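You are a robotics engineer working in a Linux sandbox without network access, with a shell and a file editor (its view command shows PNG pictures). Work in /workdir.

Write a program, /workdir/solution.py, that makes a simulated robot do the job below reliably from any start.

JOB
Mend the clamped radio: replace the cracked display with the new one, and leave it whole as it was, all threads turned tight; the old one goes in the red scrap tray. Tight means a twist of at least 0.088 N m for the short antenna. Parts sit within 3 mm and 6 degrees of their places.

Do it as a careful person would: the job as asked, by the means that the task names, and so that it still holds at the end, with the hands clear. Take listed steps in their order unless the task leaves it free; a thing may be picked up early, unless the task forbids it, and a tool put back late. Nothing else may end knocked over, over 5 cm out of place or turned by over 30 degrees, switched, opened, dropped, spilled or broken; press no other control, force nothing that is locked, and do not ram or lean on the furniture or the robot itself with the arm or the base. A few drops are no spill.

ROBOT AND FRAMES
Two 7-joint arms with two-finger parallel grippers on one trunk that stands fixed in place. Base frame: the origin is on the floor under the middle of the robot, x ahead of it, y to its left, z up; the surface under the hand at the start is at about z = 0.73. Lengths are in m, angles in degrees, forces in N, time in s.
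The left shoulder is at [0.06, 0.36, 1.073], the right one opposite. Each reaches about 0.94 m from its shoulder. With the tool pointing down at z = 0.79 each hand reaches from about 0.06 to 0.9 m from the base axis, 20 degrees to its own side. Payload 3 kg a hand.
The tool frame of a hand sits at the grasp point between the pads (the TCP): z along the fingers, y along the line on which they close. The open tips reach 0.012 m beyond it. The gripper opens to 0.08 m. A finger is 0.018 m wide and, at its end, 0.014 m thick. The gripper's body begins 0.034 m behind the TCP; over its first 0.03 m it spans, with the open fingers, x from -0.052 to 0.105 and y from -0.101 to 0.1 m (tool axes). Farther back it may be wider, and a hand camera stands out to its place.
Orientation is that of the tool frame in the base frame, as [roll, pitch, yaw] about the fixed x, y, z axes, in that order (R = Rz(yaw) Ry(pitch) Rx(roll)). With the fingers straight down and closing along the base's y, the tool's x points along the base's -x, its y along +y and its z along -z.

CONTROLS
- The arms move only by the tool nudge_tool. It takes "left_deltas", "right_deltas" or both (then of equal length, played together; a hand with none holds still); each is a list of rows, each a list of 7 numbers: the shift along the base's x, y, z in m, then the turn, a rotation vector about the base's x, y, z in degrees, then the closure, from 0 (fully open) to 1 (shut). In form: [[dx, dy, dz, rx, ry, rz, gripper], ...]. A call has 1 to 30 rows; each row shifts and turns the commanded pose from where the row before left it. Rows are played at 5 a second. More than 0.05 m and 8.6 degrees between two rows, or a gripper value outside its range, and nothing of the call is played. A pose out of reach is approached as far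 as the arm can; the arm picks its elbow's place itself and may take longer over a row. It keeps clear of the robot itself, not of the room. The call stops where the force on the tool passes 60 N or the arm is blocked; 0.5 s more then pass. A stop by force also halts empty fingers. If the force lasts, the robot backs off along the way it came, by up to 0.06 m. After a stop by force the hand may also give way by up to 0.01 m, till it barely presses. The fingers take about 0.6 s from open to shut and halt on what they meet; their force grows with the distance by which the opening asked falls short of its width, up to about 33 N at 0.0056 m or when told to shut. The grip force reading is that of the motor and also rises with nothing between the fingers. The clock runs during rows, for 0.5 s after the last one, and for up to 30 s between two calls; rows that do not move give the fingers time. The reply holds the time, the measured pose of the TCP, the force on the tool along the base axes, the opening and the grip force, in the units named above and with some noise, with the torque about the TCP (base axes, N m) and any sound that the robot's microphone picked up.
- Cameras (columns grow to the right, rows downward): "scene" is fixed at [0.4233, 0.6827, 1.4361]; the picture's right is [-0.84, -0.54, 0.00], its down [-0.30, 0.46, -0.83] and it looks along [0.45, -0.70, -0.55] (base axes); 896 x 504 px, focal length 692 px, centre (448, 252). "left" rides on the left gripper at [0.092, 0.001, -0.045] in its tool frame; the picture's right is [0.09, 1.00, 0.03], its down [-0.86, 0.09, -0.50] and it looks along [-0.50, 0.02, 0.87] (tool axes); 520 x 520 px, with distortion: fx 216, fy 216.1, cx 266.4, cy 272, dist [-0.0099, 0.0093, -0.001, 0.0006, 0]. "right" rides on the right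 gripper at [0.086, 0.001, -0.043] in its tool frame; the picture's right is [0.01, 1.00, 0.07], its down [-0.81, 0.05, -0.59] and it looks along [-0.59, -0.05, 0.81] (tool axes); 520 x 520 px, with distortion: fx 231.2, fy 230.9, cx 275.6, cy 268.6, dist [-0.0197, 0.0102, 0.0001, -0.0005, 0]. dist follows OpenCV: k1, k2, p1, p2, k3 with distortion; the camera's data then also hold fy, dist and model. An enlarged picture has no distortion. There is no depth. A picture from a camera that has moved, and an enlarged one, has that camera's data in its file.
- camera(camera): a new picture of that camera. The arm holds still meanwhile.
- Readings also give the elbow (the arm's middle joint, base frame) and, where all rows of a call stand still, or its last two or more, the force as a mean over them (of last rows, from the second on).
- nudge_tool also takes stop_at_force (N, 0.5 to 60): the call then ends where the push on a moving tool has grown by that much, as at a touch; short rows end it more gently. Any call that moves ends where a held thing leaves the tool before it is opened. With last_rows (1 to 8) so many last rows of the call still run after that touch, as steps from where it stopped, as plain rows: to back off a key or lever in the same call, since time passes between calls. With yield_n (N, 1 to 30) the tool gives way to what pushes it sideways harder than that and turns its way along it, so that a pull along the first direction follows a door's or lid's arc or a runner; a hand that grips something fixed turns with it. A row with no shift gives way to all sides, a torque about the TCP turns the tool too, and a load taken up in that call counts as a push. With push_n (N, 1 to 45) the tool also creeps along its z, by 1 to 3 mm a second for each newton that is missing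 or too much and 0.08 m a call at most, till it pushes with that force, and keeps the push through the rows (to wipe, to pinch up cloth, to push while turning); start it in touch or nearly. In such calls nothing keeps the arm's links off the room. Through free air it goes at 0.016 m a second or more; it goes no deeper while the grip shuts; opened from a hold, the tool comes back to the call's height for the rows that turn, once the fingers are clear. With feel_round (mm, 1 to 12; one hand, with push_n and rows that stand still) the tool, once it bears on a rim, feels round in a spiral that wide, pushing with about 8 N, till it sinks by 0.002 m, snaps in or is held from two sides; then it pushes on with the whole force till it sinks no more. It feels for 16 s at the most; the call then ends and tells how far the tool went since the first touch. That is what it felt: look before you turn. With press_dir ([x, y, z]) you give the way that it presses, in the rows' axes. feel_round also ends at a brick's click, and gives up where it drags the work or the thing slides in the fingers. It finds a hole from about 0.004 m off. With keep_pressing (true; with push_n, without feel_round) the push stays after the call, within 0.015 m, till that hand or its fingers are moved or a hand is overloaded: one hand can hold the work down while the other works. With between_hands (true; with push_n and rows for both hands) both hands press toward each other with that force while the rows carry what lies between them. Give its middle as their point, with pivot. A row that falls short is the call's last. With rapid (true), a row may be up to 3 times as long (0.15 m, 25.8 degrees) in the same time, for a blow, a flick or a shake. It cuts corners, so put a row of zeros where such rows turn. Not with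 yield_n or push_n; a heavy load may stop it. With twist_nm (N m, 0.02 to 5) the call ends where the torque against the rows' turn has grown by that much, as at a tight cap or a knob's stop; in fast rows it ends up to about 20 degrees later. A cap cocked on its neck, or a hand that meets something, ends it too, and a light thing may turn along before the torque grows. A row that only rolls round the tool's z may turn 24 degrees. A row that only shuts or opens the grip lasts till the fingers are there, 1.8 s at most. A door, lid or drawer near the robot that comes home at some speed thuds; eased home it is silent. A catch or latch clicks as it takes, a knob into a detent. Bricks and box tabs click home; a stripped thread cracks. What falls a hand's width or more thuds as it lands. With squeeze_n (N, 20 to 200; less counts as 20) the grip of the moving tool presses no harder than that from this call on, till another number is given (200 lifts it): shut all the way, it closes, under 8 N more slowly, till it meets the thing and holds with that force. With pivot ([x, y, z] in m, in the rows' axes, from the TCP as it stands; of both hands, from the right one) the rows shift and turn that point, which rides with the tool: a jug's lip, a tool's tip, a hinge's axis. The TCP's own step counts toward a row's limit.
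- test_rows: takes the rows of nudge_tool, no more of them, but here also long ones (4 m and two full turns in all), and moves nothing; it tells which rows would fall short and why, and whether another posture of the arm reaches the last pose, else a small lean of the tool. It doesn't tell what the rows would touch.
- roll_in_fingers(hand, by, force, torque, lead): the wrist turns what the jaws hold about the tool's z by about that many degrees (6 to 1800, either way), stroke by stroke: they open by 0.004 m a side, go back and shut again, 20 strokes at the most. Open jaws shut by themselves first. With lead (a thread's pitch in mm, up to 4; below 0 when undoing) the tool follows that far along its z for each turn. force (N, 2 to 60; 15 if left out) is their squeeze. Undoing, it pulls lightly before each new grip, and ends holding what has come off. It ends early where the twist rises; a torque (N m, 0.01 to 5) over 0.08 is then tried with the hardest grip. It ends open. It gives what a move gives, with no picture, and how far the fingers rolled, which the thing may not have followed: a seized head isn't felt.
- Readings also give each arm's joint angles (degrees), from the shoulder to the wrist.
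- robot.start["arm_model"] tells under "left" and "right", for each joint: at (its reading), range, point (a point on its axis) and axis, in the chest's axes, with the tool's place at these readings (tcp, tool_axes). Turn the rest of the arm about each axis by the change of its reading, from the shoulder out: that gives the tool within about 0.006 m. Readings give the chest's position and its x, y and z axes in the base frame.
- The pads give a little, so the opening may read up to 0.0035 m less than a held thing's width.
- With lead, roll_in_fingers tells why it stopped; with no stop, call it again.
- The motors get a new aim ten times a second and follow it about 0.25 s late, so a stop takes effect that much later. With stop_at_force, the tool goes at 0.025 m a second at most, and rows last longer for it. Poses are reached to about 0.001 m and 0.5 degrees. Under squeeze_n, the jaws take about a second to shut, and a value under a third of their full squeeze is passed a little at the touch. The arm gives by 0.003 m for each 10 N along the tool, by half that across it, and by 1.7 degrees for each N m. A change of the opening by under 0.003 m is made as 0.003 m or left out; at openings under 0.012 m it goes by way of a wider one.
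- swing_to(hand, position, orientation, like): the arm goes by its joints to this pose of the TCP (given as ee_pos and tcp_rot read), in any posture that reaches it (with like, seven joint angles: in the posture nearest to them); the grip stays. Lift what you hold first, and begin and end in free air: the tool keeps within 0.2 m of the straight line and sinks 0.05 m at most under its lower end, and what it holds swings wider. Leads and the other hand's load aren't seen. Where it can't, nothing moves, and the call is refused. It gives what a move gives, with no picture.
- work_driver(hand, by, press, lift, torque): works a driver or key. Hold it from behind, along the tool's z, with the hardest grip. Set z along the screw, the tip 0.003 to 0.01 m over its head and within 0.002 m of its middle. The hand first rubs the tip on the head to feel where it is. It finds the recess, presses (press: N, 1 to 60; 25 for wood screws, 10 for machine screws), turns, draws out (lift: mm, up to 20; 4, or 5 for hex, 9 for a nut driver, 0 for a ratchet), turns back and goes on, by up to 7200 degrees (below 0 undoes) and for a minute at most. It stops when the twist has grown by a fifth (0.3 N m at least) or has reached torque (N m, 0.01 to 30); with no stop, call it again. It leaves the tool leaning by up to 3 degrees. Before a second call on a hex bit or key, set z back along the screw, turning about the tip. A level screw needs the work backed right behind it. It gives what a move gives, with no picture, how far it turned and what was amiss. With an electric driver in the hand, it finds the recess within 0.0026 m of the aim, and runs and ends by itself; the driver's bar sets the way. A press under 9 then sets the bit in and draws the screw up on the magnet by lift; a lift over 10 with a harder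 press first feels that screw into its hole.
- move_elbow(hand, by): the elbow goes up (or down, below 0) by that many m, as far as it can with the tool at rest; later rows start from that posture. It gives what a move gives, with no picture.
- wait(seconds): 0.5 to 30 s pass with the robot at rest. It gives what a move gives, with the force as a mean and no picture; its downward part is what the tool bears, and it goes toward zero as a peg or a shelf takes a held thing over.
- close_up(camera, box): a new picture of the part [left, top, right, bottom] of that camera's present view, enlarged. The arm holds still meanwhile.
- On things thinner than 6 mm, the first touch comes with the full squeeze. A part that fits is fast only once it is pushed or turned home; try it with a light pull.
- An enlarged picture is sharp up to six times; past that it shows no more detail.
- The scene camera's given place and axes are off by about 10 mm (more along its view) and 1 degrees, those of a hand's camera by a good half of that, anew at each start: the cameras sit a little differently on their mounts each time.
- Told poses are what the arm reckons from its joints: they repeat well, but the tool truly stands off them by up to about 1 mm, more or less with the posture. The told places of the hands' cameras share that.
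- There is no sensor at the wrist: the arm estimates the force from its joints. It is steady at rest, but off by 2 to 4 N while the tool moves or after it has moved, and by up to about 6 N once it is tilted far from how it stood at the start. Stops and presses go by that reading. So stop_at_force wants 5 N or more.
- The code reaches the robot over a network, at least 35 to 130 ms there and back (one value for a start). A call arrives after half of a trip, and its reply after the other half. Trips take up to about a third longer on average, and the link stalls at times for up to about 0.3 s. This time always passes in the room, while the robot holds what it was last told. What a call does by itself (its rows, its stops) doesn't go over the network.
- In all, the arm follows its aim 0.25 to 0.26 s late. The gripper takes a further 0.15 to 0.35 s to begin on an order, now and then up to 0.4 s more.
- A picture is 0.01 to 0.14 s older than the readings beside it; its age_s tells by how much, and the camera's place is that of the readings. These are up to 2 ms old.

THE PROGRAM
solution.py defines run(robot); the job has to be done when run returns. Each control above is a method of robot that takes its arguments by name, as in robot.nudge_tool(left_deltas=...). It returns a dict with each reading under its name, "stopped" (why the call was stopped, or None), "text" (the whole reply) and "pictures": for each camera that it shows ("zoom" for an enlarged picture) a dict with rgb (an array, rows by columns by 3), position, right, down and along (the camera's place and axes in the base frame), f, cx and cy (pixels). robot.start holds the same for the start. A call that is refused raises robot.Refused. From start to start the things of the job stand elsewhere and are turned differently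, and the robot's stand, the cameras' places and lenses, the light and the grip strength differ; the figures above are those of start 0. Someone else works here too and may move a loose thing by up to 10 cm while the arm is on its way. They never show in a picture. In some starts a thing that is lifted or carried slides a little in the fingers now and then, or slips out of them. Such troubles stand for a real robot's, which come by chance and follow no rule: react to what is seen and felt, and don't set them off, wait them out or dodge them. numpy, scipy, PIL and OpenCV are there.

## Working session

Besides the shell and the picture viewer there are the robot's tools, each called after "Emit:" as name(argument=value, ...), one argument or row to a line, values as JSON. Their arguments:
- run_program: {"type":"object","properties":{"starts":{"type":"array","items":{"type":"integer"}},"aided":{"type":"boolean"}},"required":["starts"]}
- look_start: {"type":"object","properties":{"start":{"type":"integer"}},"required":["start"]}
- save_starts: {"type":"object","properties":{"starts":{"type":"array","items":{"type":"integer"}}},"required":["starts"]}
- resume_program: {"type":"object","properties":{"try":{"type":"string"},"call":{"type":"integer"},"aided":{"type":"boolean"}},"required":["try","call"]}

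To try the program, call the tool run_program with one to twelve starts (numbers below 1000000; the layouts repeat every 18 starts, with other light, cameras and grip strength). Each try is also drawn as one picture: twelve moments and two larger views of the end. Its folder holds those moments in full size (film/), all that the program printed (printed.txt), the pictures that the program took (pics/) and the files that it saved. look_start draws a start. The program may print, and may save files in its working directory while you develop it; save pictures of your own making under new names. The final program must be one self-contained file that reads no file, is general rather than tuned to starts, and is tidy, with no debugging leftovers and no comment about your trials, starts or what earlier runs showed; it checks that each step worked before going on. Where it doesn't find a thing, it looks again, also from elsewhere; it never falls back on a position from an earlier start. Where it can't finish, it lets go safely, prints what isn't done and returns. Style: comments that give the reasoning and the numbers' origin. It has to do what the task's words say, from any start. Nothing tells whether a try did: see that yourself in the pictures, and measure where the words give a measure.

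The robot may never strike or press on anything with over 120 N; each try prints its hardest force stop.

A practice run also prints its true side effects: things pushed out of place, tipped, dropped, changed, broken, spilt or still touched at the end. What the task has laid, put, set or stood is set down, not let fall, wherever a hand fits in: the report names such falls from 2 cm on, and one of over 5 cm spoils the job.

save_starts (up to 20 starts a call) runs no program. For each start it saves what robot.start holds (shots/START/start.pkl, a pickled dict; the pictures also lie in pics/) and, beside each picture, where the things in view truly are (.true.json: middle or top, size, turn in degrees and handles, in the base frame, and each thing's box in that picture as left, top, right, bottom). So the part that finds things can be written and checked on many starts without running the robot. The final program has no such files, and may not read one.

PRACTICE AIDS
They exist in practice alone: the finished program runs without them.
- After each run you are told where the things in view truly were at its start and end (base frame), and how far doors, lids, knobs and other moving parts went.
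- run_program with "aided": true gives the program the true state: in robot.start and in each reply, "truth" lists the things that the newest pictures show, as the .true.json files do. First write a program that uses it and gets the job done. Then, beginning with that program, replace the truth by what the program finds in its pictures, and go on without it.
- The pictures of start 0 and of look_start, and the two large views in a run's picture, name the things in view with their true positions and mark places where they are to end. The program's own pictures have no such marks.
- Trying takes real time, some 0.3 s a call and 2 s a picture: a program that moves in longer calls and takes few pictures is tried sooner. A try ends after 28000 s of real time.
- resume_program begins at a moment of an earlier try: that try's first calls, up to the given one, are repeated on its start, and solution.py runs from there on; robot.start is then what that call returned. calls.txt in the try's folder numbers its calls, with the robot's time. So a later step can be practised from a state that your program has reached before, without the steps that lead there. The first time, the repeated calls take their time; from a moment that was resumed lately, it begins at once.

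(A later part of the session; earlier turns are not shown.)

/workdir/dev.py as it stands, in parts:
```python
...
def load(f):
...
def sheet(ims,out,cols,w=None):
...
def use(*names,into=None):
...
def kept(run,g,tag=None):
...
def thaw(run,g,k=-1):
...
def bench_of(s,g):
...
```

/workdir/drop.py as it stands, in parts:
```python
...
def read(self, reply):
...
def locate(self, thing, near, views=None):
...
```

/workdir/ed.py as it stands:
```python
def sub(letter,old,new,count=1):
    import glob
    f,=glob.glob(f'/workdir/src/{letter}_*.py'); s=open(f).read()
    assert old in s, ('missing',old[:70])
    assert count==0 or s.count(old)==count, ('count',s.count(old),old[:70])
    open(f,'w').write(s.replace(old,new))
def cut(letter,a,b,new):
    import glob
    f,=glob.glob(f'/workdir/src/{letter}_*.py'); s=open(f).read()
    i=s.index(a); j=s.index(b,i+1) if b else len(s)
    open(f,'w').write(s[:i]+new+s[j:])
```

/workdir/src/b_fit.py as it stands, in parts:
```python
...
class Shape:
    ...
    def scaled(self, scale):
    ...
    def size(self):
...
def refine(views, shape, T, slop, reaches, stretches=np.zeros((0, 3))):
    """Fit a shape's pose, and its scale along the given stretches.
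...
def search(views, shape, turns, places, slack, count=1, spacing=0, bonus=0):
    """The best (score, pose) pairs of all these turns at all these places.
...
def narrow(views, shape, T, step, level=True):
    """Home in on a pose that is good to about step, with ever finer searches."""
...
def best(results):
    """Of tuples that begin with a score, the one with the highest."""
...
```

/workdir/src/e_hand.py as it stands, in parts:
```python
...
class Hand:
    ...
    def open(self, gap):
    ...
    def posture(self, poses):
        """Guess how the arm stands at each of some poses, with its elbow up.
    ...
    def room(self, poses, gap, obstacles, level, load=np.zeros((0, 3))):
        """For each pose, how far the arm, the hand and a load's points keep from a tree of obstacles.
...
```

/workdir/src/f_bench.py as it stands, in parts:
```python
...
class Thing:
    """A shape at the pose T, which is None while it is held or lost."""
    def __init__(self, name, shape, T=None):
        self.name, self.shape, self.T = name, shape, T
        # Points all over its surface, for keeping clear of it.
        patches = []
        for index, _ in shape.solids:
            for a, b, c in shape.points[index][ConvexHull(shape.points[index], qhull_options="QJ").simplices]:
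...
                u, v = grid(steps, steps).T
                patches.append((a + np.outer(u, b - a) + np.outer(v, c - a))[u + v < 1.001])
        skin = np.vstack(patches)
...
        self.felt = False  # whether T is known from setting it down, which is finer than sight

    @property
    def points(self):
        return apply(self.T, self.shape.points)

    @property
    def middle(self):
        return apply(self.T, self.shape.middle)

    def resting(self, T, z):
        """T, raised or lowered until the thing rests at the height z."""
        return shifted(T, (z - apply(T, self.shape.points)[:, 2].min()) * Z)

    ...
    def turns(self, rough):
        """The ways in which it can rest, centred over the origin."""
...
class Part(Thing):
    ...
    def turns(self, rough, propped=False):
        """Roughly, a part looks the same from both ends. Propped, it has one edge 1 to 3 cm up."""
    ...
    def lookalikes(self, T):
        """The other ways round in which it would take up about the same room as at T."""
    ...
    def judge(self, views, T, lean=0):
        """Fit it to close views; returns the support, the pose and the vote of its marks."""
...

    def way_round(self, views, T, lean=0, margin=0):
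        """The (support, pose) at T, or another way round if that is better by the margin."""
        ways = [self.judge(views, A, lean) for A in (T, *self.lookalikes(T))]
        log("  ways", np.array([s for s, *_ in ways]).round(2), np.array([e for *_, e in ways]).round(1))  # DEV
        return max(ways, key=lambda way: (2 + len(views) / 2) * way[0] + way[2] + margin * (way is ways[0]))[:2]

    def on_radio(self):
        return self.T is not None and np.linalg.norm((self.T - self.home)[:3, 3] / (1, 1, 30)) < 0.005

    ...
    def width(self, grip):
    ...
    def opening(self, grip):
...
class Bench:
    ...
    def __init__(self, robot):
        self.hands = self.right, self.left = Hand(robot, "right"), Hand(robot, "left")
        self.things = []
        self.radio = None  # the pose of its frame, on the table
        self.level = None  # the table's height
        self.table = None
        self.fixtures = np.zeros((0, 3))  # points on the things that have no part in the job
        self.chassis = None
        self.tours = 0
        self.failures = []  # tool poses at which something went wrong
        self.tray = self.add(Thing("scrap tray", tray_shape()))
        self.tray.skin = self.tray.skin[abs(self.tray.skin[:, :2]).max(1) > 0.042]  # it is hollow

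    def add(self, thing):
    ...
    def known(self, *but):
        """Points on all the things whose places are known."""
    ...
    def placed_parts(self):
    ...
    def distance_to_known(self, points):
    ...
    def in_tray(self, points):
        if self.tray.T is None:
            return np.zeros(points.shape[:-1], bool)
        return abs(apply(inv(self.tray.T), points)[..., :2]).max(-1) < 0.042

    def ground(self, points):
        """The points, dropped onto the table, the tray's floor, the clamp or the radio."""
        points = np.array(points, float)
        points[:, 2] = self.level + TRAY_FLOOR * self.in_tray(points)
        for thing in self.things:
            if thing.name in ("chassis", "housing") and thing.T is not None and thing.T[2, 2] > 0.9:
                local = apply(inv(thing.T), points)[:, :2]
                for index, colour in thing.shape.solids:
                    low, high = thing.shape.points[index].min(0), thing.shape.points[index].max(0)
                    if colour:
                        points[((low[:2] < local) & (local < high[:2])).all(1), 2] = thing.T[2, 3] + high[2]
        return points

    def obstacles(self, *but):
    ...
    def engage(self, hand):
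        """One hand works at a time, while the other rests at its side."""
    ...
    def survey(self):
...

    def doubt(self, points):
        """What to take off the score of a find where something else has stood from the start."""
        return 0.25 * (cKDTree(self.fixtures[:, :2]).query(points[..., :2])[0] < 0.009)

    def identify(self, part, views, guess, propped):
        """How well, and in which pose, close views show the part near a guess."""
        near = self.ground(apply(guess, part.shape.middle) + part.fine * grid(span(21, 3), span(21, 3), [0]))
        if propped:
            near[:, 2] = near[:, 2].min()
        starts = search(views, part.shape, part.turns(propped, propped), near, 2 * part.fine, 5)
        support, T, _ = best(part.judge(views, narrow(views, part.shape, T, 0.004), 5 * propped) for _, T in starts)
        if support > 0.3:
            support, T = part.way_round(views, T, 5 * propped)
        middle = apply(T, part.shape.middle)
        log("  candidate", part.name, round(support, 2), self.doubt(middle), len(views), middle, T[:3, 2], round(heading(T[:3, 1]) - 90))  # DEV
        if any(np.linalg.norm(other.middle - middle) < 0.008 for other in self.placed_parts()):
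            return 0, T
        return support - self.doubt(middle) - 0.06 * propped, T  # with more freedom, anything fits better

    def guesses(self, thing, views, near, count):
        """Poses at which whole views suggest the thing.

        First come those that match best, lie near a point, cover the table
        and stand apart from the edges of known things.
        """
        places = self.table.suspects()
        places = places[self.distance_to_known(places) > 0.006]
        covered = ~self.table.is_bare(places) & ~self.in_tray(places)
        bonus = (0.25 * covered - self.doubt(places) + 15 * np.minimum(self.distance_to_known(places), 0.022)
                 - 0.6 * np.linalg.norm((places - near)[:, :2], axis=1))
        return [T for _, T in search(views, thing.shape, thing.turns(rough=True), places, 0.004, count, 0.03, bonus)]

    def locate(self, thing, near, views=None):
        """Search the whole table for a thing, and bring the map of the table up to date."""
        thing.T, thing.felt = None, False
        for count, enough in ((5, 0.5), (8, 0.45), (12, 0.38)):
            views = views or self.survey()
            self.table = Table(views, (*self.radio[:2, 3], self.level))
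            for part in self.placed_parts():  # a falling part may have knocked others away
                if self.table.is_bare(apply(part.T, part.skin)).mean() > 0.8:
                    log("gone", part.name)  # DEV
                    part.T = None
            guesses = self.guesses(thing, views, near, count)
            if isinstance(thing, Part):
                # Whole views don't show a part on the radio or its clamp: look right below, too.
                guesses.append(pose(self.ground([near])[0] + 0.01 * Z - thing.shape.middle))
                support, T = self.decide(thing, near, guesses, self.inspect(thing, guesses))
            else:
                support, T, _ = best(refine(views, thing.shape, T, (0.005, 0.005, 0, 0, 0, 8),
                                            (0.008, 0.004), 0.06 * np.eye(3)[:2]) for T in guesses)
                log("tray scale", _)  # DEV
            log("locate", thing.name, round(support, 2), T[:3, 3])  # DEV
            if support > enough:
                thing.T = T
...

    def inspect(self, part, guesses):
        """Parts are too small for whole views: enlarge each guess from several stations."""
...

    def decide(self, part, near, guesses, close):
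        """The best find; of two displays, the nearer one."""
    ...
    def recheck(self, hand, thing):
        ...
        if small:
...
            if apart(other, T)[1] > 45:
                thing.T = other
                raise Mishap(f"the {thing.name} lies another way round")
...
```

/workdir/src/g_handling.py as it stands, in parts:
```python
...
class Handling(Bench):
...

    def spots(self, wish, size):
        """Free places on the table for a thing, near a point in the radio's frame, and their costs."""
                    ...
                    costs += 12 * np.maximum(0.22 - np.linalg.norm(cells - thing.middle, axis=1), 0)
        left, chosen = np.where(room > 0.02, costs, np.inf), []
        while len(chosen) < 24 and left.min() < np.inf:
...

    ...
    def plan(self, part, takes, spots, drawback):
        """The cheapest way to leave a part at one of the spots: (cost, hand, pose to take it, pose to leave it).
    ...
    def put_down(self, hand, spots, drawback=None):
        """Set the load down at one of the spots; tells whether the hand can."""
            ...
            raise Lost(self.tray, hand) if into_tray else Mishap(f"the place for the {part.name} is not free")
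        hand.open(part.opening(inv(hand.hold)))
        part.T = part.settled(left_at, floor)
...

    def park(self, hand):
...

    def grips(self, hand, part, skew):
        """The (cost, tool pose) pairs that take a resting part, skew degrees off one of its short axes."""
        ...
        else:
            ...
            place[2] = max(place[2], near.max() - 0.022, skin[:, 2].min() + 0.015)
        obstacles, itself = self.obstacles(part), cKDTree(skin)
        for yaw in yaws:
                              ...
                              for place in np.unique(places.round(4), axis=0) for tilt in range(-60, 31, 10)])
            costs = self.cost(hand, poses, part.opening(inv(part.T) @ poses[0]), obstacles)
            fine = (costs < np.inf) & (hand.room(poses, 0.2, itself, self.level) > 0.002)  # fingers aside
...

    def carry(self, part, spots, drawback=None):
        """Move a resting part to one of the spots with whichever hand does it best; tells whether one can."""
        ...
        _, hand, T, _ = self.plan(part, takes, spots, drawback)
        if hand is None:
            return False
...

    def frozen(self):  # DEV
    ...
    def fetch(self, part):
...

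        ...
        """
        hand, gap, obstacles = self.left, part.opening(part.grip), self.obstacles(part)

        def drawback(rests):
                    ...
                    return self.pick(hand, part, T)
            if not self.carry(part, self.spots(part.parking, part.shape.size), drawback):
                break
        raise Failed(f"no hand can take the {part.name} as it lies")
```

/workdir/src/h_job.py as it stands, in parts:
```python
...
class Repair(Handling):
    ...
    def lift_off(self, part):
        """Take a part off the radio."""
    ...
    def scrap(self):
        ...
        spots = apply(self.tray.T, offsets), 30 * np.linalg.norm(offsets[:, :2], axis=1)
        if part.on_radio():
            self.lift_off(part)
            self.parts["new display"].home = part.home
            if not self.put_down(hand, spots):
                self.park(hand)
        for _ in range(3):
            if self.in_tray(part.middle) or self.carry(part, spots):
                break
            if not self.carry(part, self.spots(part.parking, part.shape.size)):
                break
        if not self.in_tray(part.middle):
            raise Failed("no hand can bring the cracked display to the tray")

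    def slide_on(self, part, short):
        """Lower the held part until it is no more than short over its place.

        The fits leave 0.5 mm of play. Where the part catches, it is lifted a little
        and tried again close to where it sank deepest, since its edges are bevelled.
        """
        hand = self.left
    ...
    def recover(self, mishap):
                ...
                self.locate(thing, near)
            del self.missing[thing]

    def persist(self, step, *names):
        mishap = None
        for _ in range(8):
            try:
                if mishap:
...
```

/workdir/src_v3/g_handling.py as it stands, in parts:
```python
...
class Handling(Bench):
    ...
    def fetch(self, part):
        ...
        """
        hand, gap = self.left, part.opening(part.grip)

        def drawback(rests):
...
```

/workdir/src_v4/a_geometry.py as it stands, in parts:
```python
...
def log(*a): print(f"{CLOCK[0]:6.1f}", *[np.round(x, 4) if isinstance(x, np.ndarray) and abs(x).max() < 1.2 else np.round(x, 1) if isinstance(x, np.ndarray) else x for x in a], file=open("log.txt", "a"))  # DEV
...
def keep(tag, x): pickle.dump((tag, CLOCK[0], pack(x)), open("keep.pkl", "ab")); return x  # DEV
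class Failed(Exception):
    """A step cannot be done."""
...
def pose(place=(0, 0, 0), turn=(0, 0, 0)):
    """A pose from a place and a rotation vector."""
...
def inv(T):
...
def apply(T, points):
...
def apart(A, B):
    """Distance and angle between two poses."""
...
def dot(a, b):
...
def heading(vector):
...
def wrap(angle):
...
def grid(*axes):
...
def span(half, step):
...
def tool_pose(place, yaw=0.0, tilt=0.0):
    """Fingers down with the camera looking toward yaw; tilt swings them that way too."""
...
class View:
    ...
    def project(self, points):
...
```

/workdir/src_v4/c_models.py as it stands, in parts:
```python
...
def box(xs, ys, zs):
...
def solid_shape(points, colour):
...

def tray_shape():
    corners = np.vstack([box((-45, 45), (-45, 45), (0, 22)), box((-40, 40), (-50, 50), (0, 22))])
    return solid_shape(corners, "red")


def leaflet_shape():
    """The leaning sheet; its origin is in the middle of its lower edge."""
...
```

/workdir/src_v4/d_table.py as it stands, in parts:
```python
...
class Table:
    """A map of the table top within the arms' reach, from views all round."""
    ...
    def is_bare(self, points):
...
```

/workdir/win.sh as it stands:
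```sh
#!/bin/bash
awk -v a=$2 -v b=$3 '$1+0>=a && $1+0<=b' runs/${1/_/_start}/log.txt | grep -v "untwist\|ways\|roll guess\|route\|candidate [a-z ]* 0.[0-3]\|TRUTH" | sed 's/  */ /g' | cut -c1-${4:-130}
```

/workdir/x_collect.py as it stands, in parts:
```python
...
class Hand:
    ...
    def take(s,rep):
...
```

View /tmp/v.png

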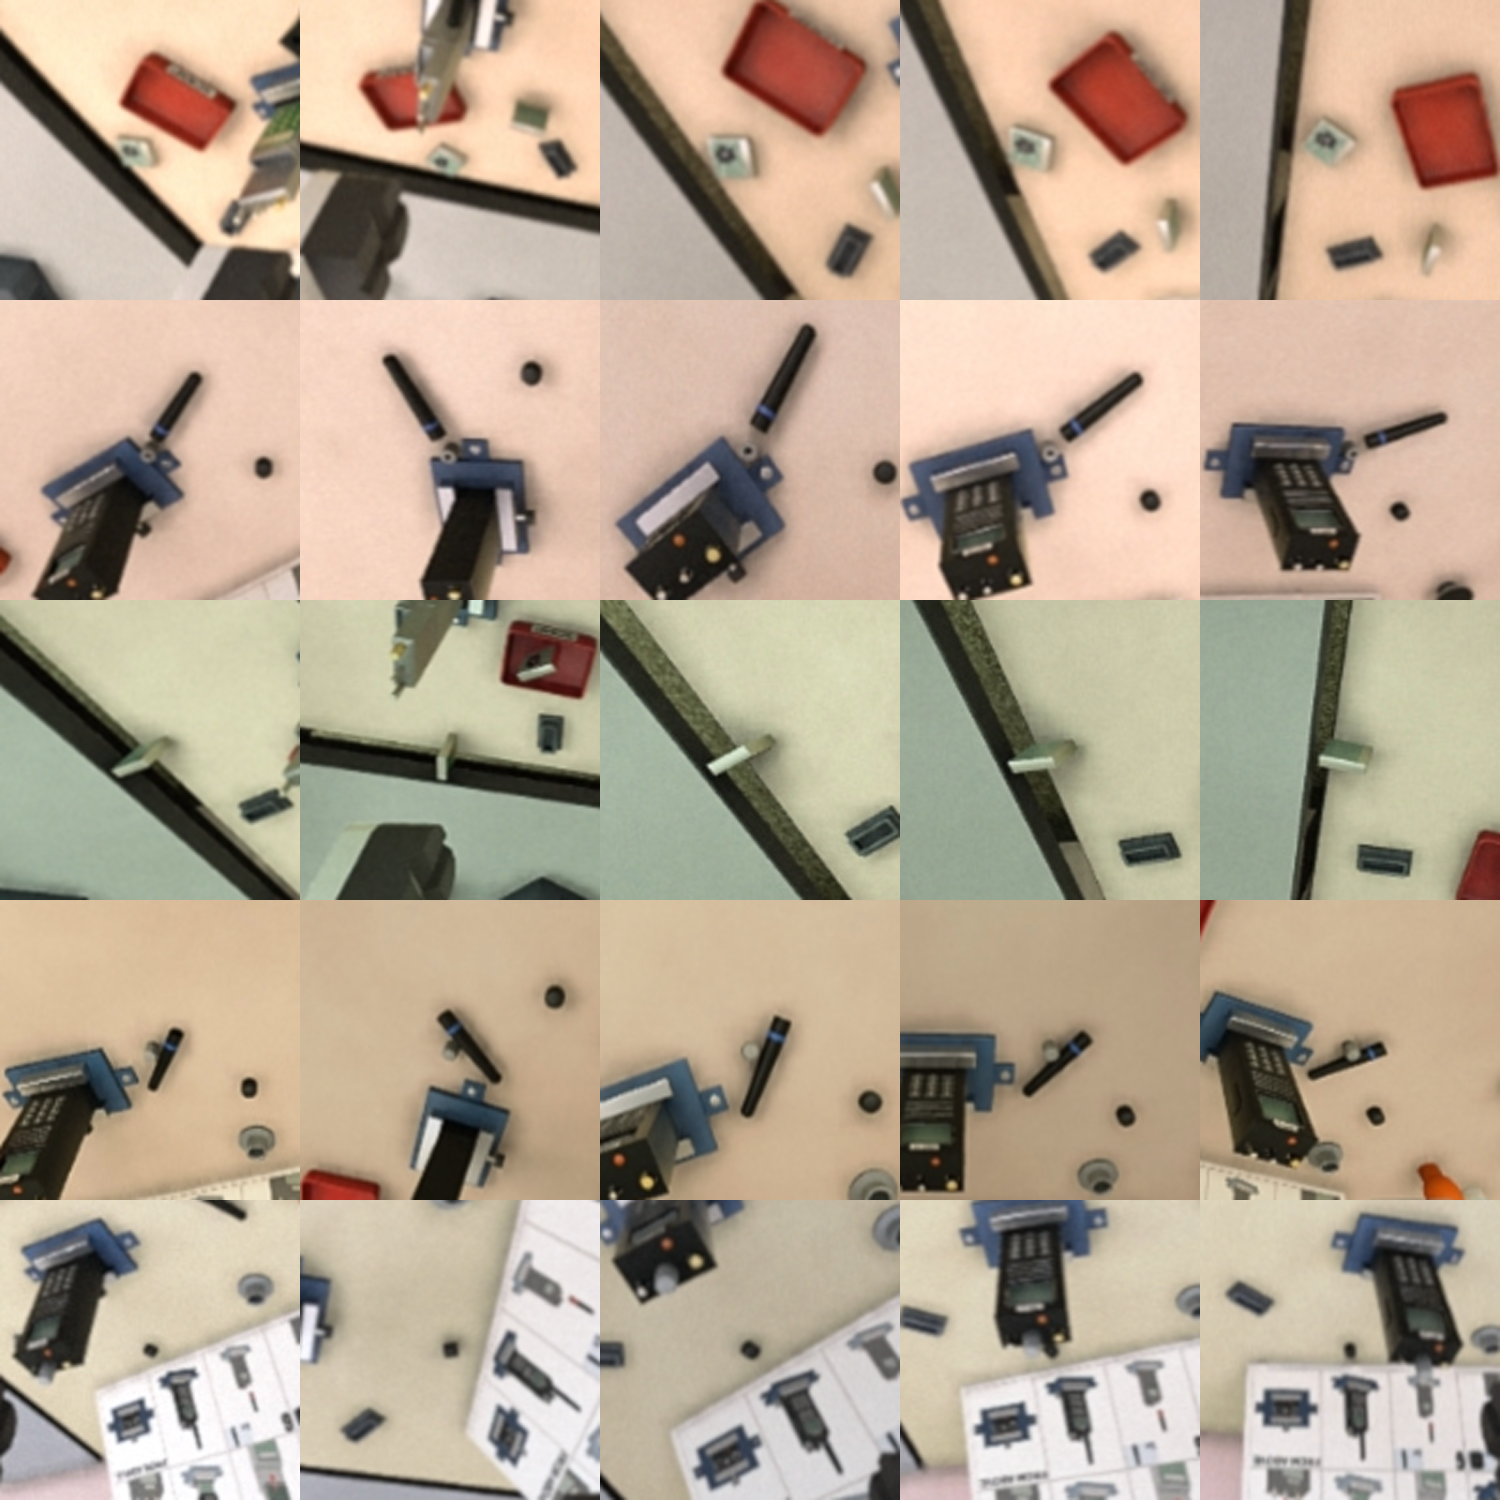

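```bash
cd /workdir && python - <<'EOF'
import json,glob,re
for s in [0,1,2,3,4,5,8,9,10,11,12,16]:
    out=None
    for f in glob.glob(f'shots/{s}/**/*.true.json',recursive=True):
        d=json.load(open(f))
        for t in (d if isinstance(d,list) else d.get('things',[])):
            if t['name']=='scrap tray': out={k:v for k,v in t.items() if k in('size',)}
    L=open(f'runs/031_start{s}/log.txt').read()
    print(s,out,re.search(r'tray scale (.*)',L)[1],re.search(r'locate scrap tray (\S+)',L)[1])
EOF
cat > t_x.py <<'EOF'
from dev import *
use('abcdefgh')
B=thaw('runs/031_start1',globals(),965); p=B.parts['volume knob']; print(p.T[:3,2],p.middle, B.obstacles(p).query(p.middle), cKDTree(B.known(p)).query(p.middle))
for h in B.hands:
  for yaw in (heading(p.T[:3,2])+np.array([0,90,180,270])):
    P=np.array([tool_pose(p.middle+0.007*Z,yaw,t) for t in range(-60,61,15)])
    print(h.side,round(wrap(yaw)),h.posture(P)[0].round(1),(h.room(P,0.034,B.obstacles(p),B.level)*1000).round())
EOF
python t_x.py
```

```text
0 {'size': [0.098, 0.093, 0.022]} [0.9586 0.9305 1.    ] 0.73
1 {'size': [0.102, 0.094, 0.023]} [0.991  0.9637 1.    ] 0.82
2 {'size': [0.094, 0.085, 0.022]} [0.9003 0.8971 1.    ] 0.8
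3 None [0.888  0.9687 1.    ] 0.77
4 None [0.9381 0.9049 1.    ] 0.79
5 None [0.9202 0.9023 1.    ] 0.63
8 {'size': [0.096, 0.085, 0.022]} [0.9021 0.9138 1.    ] 0.78
9 None [0.9221 0.9738 1.    ] 0.64
10 {'size': [0.104, 0.096, 0.022]} [1.0101 0.9935 1.    ] 0.76
11 None [0.8641 0.9331 1.    ] 0.73
12 {'size': [0.1, 0.086, 0.023]} [0.8973 0.9655 1.    ] 0.83
16 {'size': [0.106, 0.083, 0.023]} [0.8598 1.0088 1.    ] 0.67
[-0.8413 -0.5406  0.    ] [0.9058 0.1237 0.7317] (0.05129231398997812, 5247) (0.05129231398997812, 627)
right -147 [ -3.3  -3.1  -3.5  -4.6  -6.1  -7.9  -9.8 -11.7 -13.6] [-1000.   -59.   -57.   -24.   -24.    -6.   -11. -1000. -1000.]
right -57 [-7.5 -7.  -6.6 -6.2 -6.1 -6.1 -6.2 -6.5 -6.9] [-1000.   -21.   -21.   -24.   -19.   -18.   -17. -1000. -1000.]
right 33 [-13.6 -11.7  -9.8  -7.9  -6.1  -4.6  -3.5  -3.1  -3.3] [-1000.   -50.   -20.    -2.    13.   -24.   -57. -1000. -1000.]
right 123 [-6.9 -6.5 -6.2 -6.1 -6.1 -6.2 -6.6 -7.  -7.5] [-1000.   -19.   -17.   -18.   -19.   -24.   -21. -1000. -1000.]
left -147 [-0.7 -0.9 -1.2 -1.9 -2.9 -4.1 -5.5 -6.9 -8.2] [-1000.   -59.   -53.   -22.   -24.    -6.   -11. -1000. -1000.]
left -57 [-8.7 -7.3 -5.7 -4.3 -2.9 -1.8 -1.  -0.6 -0.4] [-1000.   -21.   -21.   -24.   -19.   -18.   -17. -1000. -1000.]
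left 33 [-8.2 -6.9 -5.5 -4.1 -2.9 -1.9 -1.2 -0.9 -0.7] [-1000.   -50.   -20.    -2.    14.   -22.   -53. -1000. -1000.]
left 123 [-0.4 -0.6 -1.  -1.8 -2.9 -4.3 -5.7 -7.3 -8.7] [-1000.   -19.   -17.   -18.   -19.   -24.   -21. -1000. -1000.]
```

```bash
cd /workdir && ./win.sh 031_3 837 1090 110 | grep -v "candidate\|^[0-9. ]* plan\|hold"; grep -B3 "another way" runs/031_start{2,3,9}/log.txt | grep -v "^--\|RECOVER" | cut -c15-150 | sed 's/  */ /g'
```

```text
 837.8 locate new display 0.64 [0.5036 0.2079 0.7313]
 858.1 pick new display left [0.5398 0.2075 0.7415] [ 0. 30. 179.]
 867.8 still new display 0.32 [3.9 1.2 0. ] 2.8
 867.8 RECOVER the new display is not where it should be
 912.7 locate new display 0.7 [0.5046 0.2076 0.7313]
 933.4 pick new display left [0.5408 0.2072 0.7415] [ 0. 20. 179.]
 942.8 still new display 0.46 [ 1.4 -0.1 0. ] 0.5
 950.8 close new display 0.0414 0.0422 1
 952.0 placing new display left [0.4647 0.1282 0.7633] [-56. 32. 60.]
 967.0 set down new display -0.5
 969.2 still new display 0.63 [1.1 1.5 0. ] 0.3
 969.2 RECOVER the new display lies another way round
 975.5 pick new display left [0.4462 0.1321 0.747 ] [ -0. -0. -30.]
 980.5 still new display 0.76 [-1.0234 -0.6909 0. ] 2.0
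 990.2 close new display 0.0105 0.0109 1
 991.4 placing new display left [0.5017 0.1962 0.7667] [ 68. -18. -105.]
1003.1 set down new display 0.8
1005.4 still new display 0.77 [ -2.6 -10.8 0. ] 0.3
1005.4 pick new display left [0.5012 0.1778 0.7621] [ -0. 0. 165.]
1014.1 still new display 0.38 [-0.9 1.5 0. ] 0.2
1014.1 RECOVER the new display lies another way round
1021.0 pick new display right [0.4948 0.1647 0.747 ] [29. -8. 75.]
1027.7 mount right [ 3.9 -3.9 0.7] 0.91
1034.6 still new display 0.86 [-2. -0.6 0. ] 1.1
1043.6 close new display 0.0105 0.0109 1
1044.8 placing new display right [0.5103 0.0896 0.7621] [-52. -30. 120.]
1056.6 set down new display -2.0
1059.0 still new display 0.83 [0.7024 0.1038 0. ] 0.1
1066.4 pick new display left [0.5138 0.0924 0.7621] [ 0. -0. -150.]
1073.4 still new display 0.93 [0.8205 0.1954 0. ] 0.3
1081.4 close new display 0.0417 0.0422 1
2/log.txt- 929.6 pick antenna left [0.5744 0.2699 0.7726] [ -0. -0. -54.]
2/log.txt- 933.2 still antenna 0.77 [0.1 1.3 0. ] 0.0
2/log.txt- 933.2 ways [0.63 0.32] [0. 0.]
3/log.txt- 967.0 set down new display -0.5
3/log.txt- 969.2 still new display 0.63 [1.1 1.5 0. ] 0.3
3/log.txt- 969.2 ways [0.48 0.46 0.47 0.47 0.69 0.69 0.68 0.65] [0. 0. 0. 0. 0. 0. 0. 0.]
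3/log.txt-1012.9 untwist [-9.7, 11.0, 30.9] [17.6, 9.3, 4.6] 0.0004
3/log.txt-1014.1 still new display 0.38 [-0.9 1.5 0. ] 0.2
3/log.txt-1014.1 ways [0.36 0.28 0.19 0.2 0.55 0.7 0.36 0.36] [ 0. 0. -0.5 -0.5 0. 0.5 -0.3 -0.3]
9/log.txt- 545.0 set down cracked display 7.2
9/log.txt- 547.4 still cracked display 0.55 [0.2086 0.44 0. ] 0.0
9/log.txt- 547.4 ways [0.44 0.44 0.45 0.43 0.66 0.66 0.67 0.67] [0. 0. 0. 0. 0. 0. 0. 0.]
```

```bash
cd /workdir && python t_v.py 031_3 860 1010 031_9 540 548 031_2 933 934; ./win.sh 031_2 929 990 110 | grep -v "candidate\|^[0-9. ]* plan\|hold" | head
```

```text
 929.6 still volume knob 0.65 [ 0.2636 -0.1278 0. ] 0.0
 929.6 ===== fit the antenna
 929.6 pick antenna left [0.5744 0.2699 0.7726] [ -0. -0. -54.]
 933.2 still antenna 0.77 [0.1 1.3 0. ] 0.0
 933.2 RECOVER the antenna lies another way round
 933.2 pick antenna left [0.5752 0.2703 0.7726] [-0. -0. -5.]
 935.9 still antenna 0.78 [-0.8171 0.6222 0. ] 0.0
 945.0 close antenna 0.0137 0.0163 1
 957.9 slide antenna [0. 0.] [ 0.3 -0.8 2.8]
```

View /tmp/v.png

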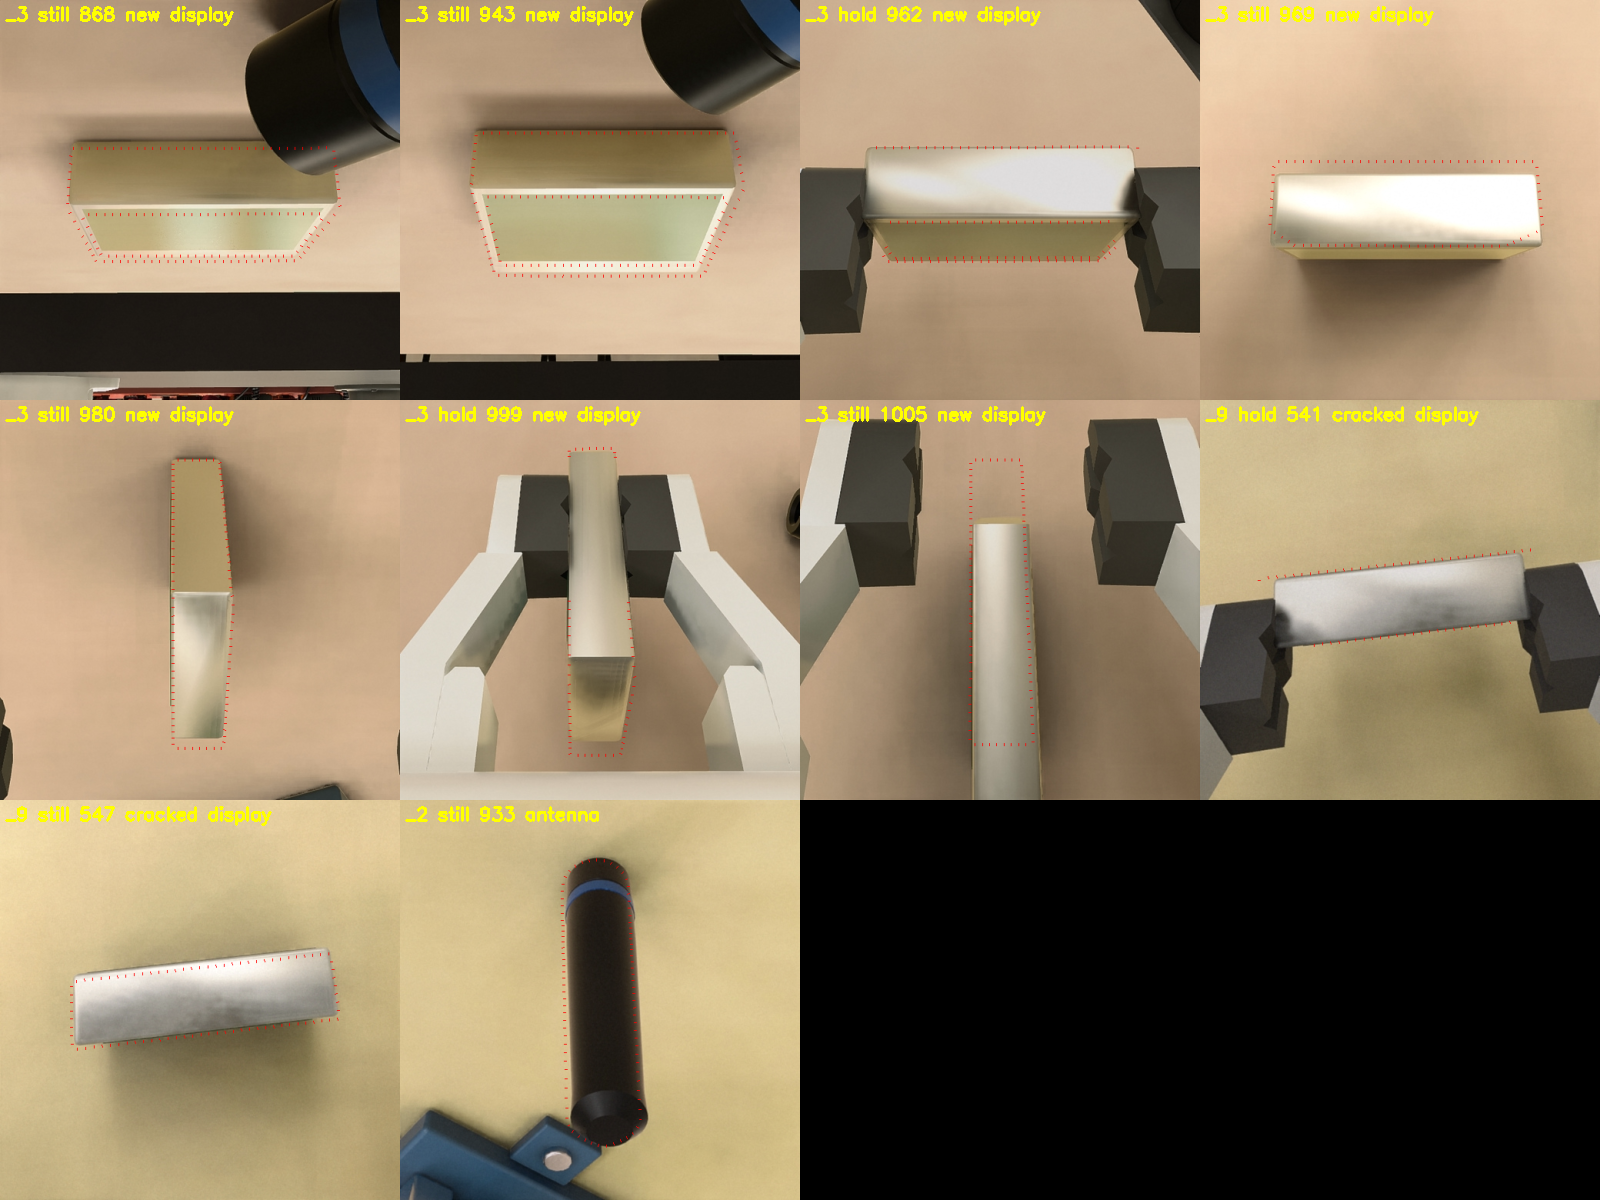

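```bash
cd /workdir && python - <<'EOF'
from ed import *
cut('f','    def way_round(','    def on_radio(','''    def way_round(self, views, T, lean=0, margin=0):
        """Judge T and its lookalikes, which have to win by the margin: (support, pose, whether one has)."""
        ways = [self.judge(views, A, lean) for A in (T, *self.lookalikes(T))]
        log("  ways", np.array([s for s, *_ in ways]).round(2), np.array([e for *_, e in ways]).round(1))  # DEV
        return best((0.75 * (1 + len(views)) * support + vote - margin * (n > 0), support, A, n > 0)
                    for n, (support, A, vote) in enumerate(ways))[1:]

''')
sub('f','support, T = part.way_round(','support, T, _ = part.way_round(')
sub('f','''            _, other = thing.way_round([view], T, margin=0.5)  # about what one plain mark gives
            if apart(other, T)[1] > 45:
''','''            _, other, flipped = thing.way_round([view], T, margin=0.5)  # about what one plain mark gives
            if flipped:
''')
# tray
cut('c','def tray_shape','def leaflet_shape','''def tray_shape():
    return solid_shape(np.vstack([box((-45, 45), (-41, 41), (0, 22)), box((-41, 41), (-45, 45), (0, 22))]), "red")


''')
cut('f','''        self.name, self.shape, self.T = name, shape, T''','''    @property
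    def points''','''        self.name, self.shape, self.T = name, shape, T
        self.felt = False  # whether T is known from setting it down, which is finer than sight
        # Points all over its surface, for keeping clear of it.
        patches = []
        for index, _ in shape.solids:
            for a, b, c in shape.points[index][ConvexHull(shape.points[index], qhull_options="QJ").simplices]:
                steps = np.linspace(0, 1, 2 + int(np.ptp([a, b, c], axis=0).max() / 0.006))
                u, v = grid(steps, steps).T
                patches.append((a + np.outer(u, b - a) + np.outer(v, c - a))[u + v < 1.001])
        skin = np.vstack(patches)
        self.skin = skin[np.unique(np.round(skin / 0.004), axis=0, return_index=True)[1]]

''')
sub('f','''    def resting(self, T, z):''','''    def covers(self, points, margin=0):
        """Which points lie over or under the thing, by more than the margin."""
        if self.T is None:
            return np.zeros(points.shape[:-1], bool)
        sides = ConvexHull(self.points[:, :2]).equations
        return (points[..., :2] @ sides[:, :2].T + sides[:, 2] < -margin).all(-1)

    def resting(self, T, z):''')
cut('f','''        if self.tray.T is None:
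            return np.zeros(points.shape[:-1], bool)
        return abs(apply(inv(self.tray.T)''','    def ground(','''        return self.tray.covers(points, 0.003)

''')
sub('f','''        self.tray.skin = self.tray.skin[abs(self.tray.skin[:, :2]).max(1) > 0.042]  # it is hollow
''','''        walls = self.tray.skin[abs(self.tray.skin[:, :2]).max(1) > 0.0425]
        self.tray.skin = np.vstack([walls, walls * (0.92, 0.92, 1)])  # it is hollow
''')
cut('f','    def identify(','    def guesses(','''    def identify(self, part, views, guess, propped):
        """How well, and in which pose, close views show the part near a guess."""
        near = self.ground(apply(guess, part.shape.middle) + part.fine * grid(span(24, 3), span(24, 3), [0]))
        if propped:
            near[:, 2] = near[:, 2].min()
        starts = search(views, part.shape, part.turns(propped, propped), near, 2 * part.fine, 5, bonus=-self.doubt(near))
        support, T, _ = best(part.judge(views, narrow(views, part.shape, T, 0.004), 5 * propped) for _, T in starts)
        if support > 0.3:
            support, T, _ = part.way_round(views, T, 5 * propped)
        middle = apply(T, part.shape.middle)
        log("  candidate", part.name, round(support, 2), self.doubt(middle), len(views), middle, T[:3, 2], round(heading(T[:3, 1]) - 90))  # DEV
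        return support - self.doubt(middle) - 0.06 * propped, T  # with more freedom, anything fits better

''')
cut('f','    def doubt(','    def identify(','''    def on_fixture(self, points):
        return cKDTree(self.fixtures[:, :2]).query(points[..., :2])[0] < 0.009

    def doubt(self, points):
        """What to take off the score of a find where something else stands."""
        others = [part.covers(points) for part in self.placed_parts() if not part.on_radio()]
        return 0.25 * np.any([self.on_fixture(points), *others], axis=0)

''')
sub('f','places, 0.004, count, 0.03, bonus)]','places, 0.004, count, 0.025, bonus)]')
cut('f','''        for count, enough in (''','    def inspect(','''        for count, enough in ((5, 0.5), (8, 0.45), (12, 0.35)):
            views = views or self.survey()
            self.table = Table(views, (*self.radio[:2, 3], self.level))
            for part in self.placed_parts():  # a falling part may have knocked others away
                if self.table.is_bare(apply(part.T, part.skin)).mean() > 0.8:
                    log("gone", part.name)  # DEV
                    part.T = None
            guesses, scale = self.guesses(thing, views, near, count), 1
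            if isinstance(thing, Part):
                # Whole views don't show a part on the radio or its clamp: look right below, too.
                guesses.append(pose(self.ground([near])[0] + 0.01 * Z - thing.shape.middle))
                support, T = self.decide(thing, near, guesses, self.inspect(thing, guesses))
            else:
                support, T, scale = best(refine(views, thing.shape, T, (0.005, 0.005, 0, 0, 0, 8),
                                                (0.012, 0.008, 0.004, 0.004), 0.1 * np.eye(3)[:2]) for T in guesses)
                log("tray size", scale * thing.shape.size)  # DEV
            log("locate", thing.name, round(support, 2), T[:3, 3])  # DEV
            if support > enough:
                thing.T, thing.shape, thing.skin = T, thing.shape.scaled(scale), thing.skin * scale
            # Contact shadows make known things look 2 cm wider in the map.
            clutter = self.table.clutter[~self.in_tray(self.table.clutter)]
            self.table.clutter = clutter[self.distance_to_known(clutter) > np.where(self.on_fixture(clutter), 0.015, 0.025)]
            if thing.T is not None:
                return
            views = None
        raise Failed(f"the {thing.name} was not found")

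''')
# handling
sub('g','hand.open(part.opening(inv(hand.hold)))','hand.open(part.width(inv(hand.hold)) + 0.01)')
sub('g','''    def grips(self, hand, part, skew):''','''    def grips(self, hand, part, skew, obstacles):''')
cut('g','''        obstacles, itself = self.obstacles(part), cKDTree(skin)''','''            costs = self.cost(hand, poses, part.opening(inv(part.T) @ poses[0])''','''        itself = cKDTree(skin)
        for yaw in yaws:
            closing = apply(pose(turn=yaw * Z), Y)
            centred = np.unique((places + dot(part.middle - places, closing) * closing * (not skew)).round(4), axis=0)
            poses = np.array([tool_pose(place, yaw, tilt) for place in centred for tilt in range(-60, 31, 10)])
''')
cut('g','    def carry(','''        if hand is None:''','''    def takes(self, part, obstacles):
        """The ways to take a resting part, as (cost, hand, tool pose), the cheapest first."""
        takes = []
        for skew in (0, 15, 30):
            if all(cost > 1 + skew / 10 for cost, *_ in takes):
                takes += [(cost, hand, T) for hand in self.hands for cost, T in self.grips(hand, part, skew, obstacles)]
        return sorted(takes, key=lambda take: take[0])

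    def hardship(self, part, *without):
        """The least cost of taking a resting part, were some other things not there."""
        return min((cost for cost, *_ in self.takes(part, self.obstacles(part, *without))), default=np.inf)

    def make_room(self, part):
        """Carry off the parts that hem a part in, unless they are as hard to get at."""
        for other in self.placed_parts():
            if other is part or other.on_radio() or np.linalg.norm(other.middle - part.middle) > 0.15:
                continue
            cost = self.hardship(part)
            if cost > 4 and not self.in_tray(other.middle) and max(self.hardship(part, other), self.hardship(other)) < cost - 2:
                log("make room", other.name, cost)  # DEV
                self.carry(other, self.spots(other.parking, other.shape.size, part))

    def carry(self, part, spots, drawback=None):
        """Move a resting part to one of the spots with whichever hand does it best; tells whether one can."""
        self.engage(None)
        keep("bench", self.frozen())  # DEV
        _, hand, T, _ = self.plan(part, self.takes(part, self.obstacles(part)), spots, drawback)
''')
sub('g','''as (cost, hand, tool pose), the cheapest first."""''','''as (cost, hand, tool pose)."""''')
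sub('g','return sorted(takes, key=lambda take: take[0])','return takes')
cut('g','    def spots(','''        left, chosen =''','''    def spots(self, wish, size, *shunned):
        """Free places on the table for a thing, near a point in the radio's frame, and their costs."""
        inner = self.table.inner[::2, ::2]
        cells = self.table.cells[::2, ::2][inner]
        room = cKDTree(self.obstacles().data[:, :2]).query(cells[:, :2])[0] - size[1] / 2
        edge = ndimage.distance_transform_edt(self.table.top, Table.CELL)[::2, ::2][inner]
        costs = (30 * np.maximum(0.05 - room, 0) + 10 * np.maximum(0.14 - edge, 0)
                 + 4 * np.linalg.norm(cells - apply(self.radio, wish), axis=1))
        if size[2] > 0.06:  # it would be in the way of the gripper's bar at work near these things
            for thing in self.things:
                if (thing in shunned or thing.name in ("scrap tray", "new display")) and thing.T is not None:
                    costs += 12 * np.maximum(0.22 - np.linalg.norm(cells - thing.middle, axis=1), 0)
''')
sub('g','''        hand, gap, obstacles = self.left, part.opening(part.grip), self.obstacles(part)
''','''        hand, gap = self.left, part.opening(part.grip)
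''')
sub('g','''            if not self.carry(part, self.spots(part.parking, part.shape.size), drawback):
''','''            self.make_room(part)
            obstacles = self.obstacles(part)
            if not self.carry(part, self.spots(part.parking, part.shape.size), drawback):
''')
cut('h','''        if part.on_radio():
            self.lift_off(part)
            self.parts["new display"]''','    def slide_on(','''        if part.on_radio():
            self.lift_off(part)
            self.parts["new display"].home = part.home
            if self.put_down(hand, spots):
                return
            self.park(hand)
        if self.in_tray(part.middle):  # it has fallen in: set it down properly, if the fingers fit beside it
            if self.hardship(part) > 4 or not self.carry(part, spots):
                print("The cracked display has fallen into the tray and stays as it lies.")
            return
        self.make_room(part)
        for _ in range(3):
            if self.carry(part, spots):
                return
            if not self.carry(part, self.spots(part.parking, part.shape.size)):
                break
        raise Failed("no hand can bring the cracked display to the tray")

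''')
sub('h','''            del self.missing[thing]
''','''            del self.missing[thing]
        for part in self.parts.values():
            if part.T is None:
                with contextlib.suppress(Failed):  # it may yet turn up from under another part
                    self.locate(part, apply(self.radio, part.parking))
''')
EOF
cat > t_t.py <<'EOF'
from dev import *
use('abcdefgh')
ims=[]
for run in sorted(glob.glob('runs/031_*')):
    G=globals(); K=kept(run,G); sv=next(x for t,c,x in K if t=='survey'); s=next(x for t,c,x in K if t=='bench'); B=bench_of(s,G); B.fixtures=np.zeros((0,3))
    B.things.remove(B.tray); B.tray=B.add(Thing('scrap tray',tray_shape())); out=[]
    log=lambda *a: out.append(a)
    B.locate(B.tray,B.radio[:3,3],sv); print(run[-2:],(out[0][1]*1000).round(),out[1][2],end=' | ')
    v=sv[3]; u=v.project(B.tray.middle); im=cv2.resize(cv2.getRectSubPix(v.rgb,(90,90),tuple(map(float,u))),(270,270),interpolation=cv2.INTER_CUBIC)
    h=cv2.convexHull(((v.project(B.tray.points)-u)*3+134.5).round().astype(np.int32)); cv2.polylines(im,[h],True,(0,255,0),1); ims.append(im)
sheet(ims,'/tmp/v.png',6)
EOF
python t_t.py
```

```text
t0 [93. 88. 22.] 0.76 | t1 [89. 96. 22.] 0.8 | 10 [91. 99. 22.] 0.76 | 11 [93. 78. 22.] 0.72 | 12 [96. 81. 22.] 0.83 | 16 [101.  78.  22.] 0.67 | t2 [81. 90. 22.] 0.85 | t3 [80. 97. 22.] 0.79 | t4 [90. 84. 22.] 0.81 | t5 [83. 90. 22.] 0.64 | t8 [91. 81. 22.] 0.79 | t9 [97. 81. 22.] 0.68 | 
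```

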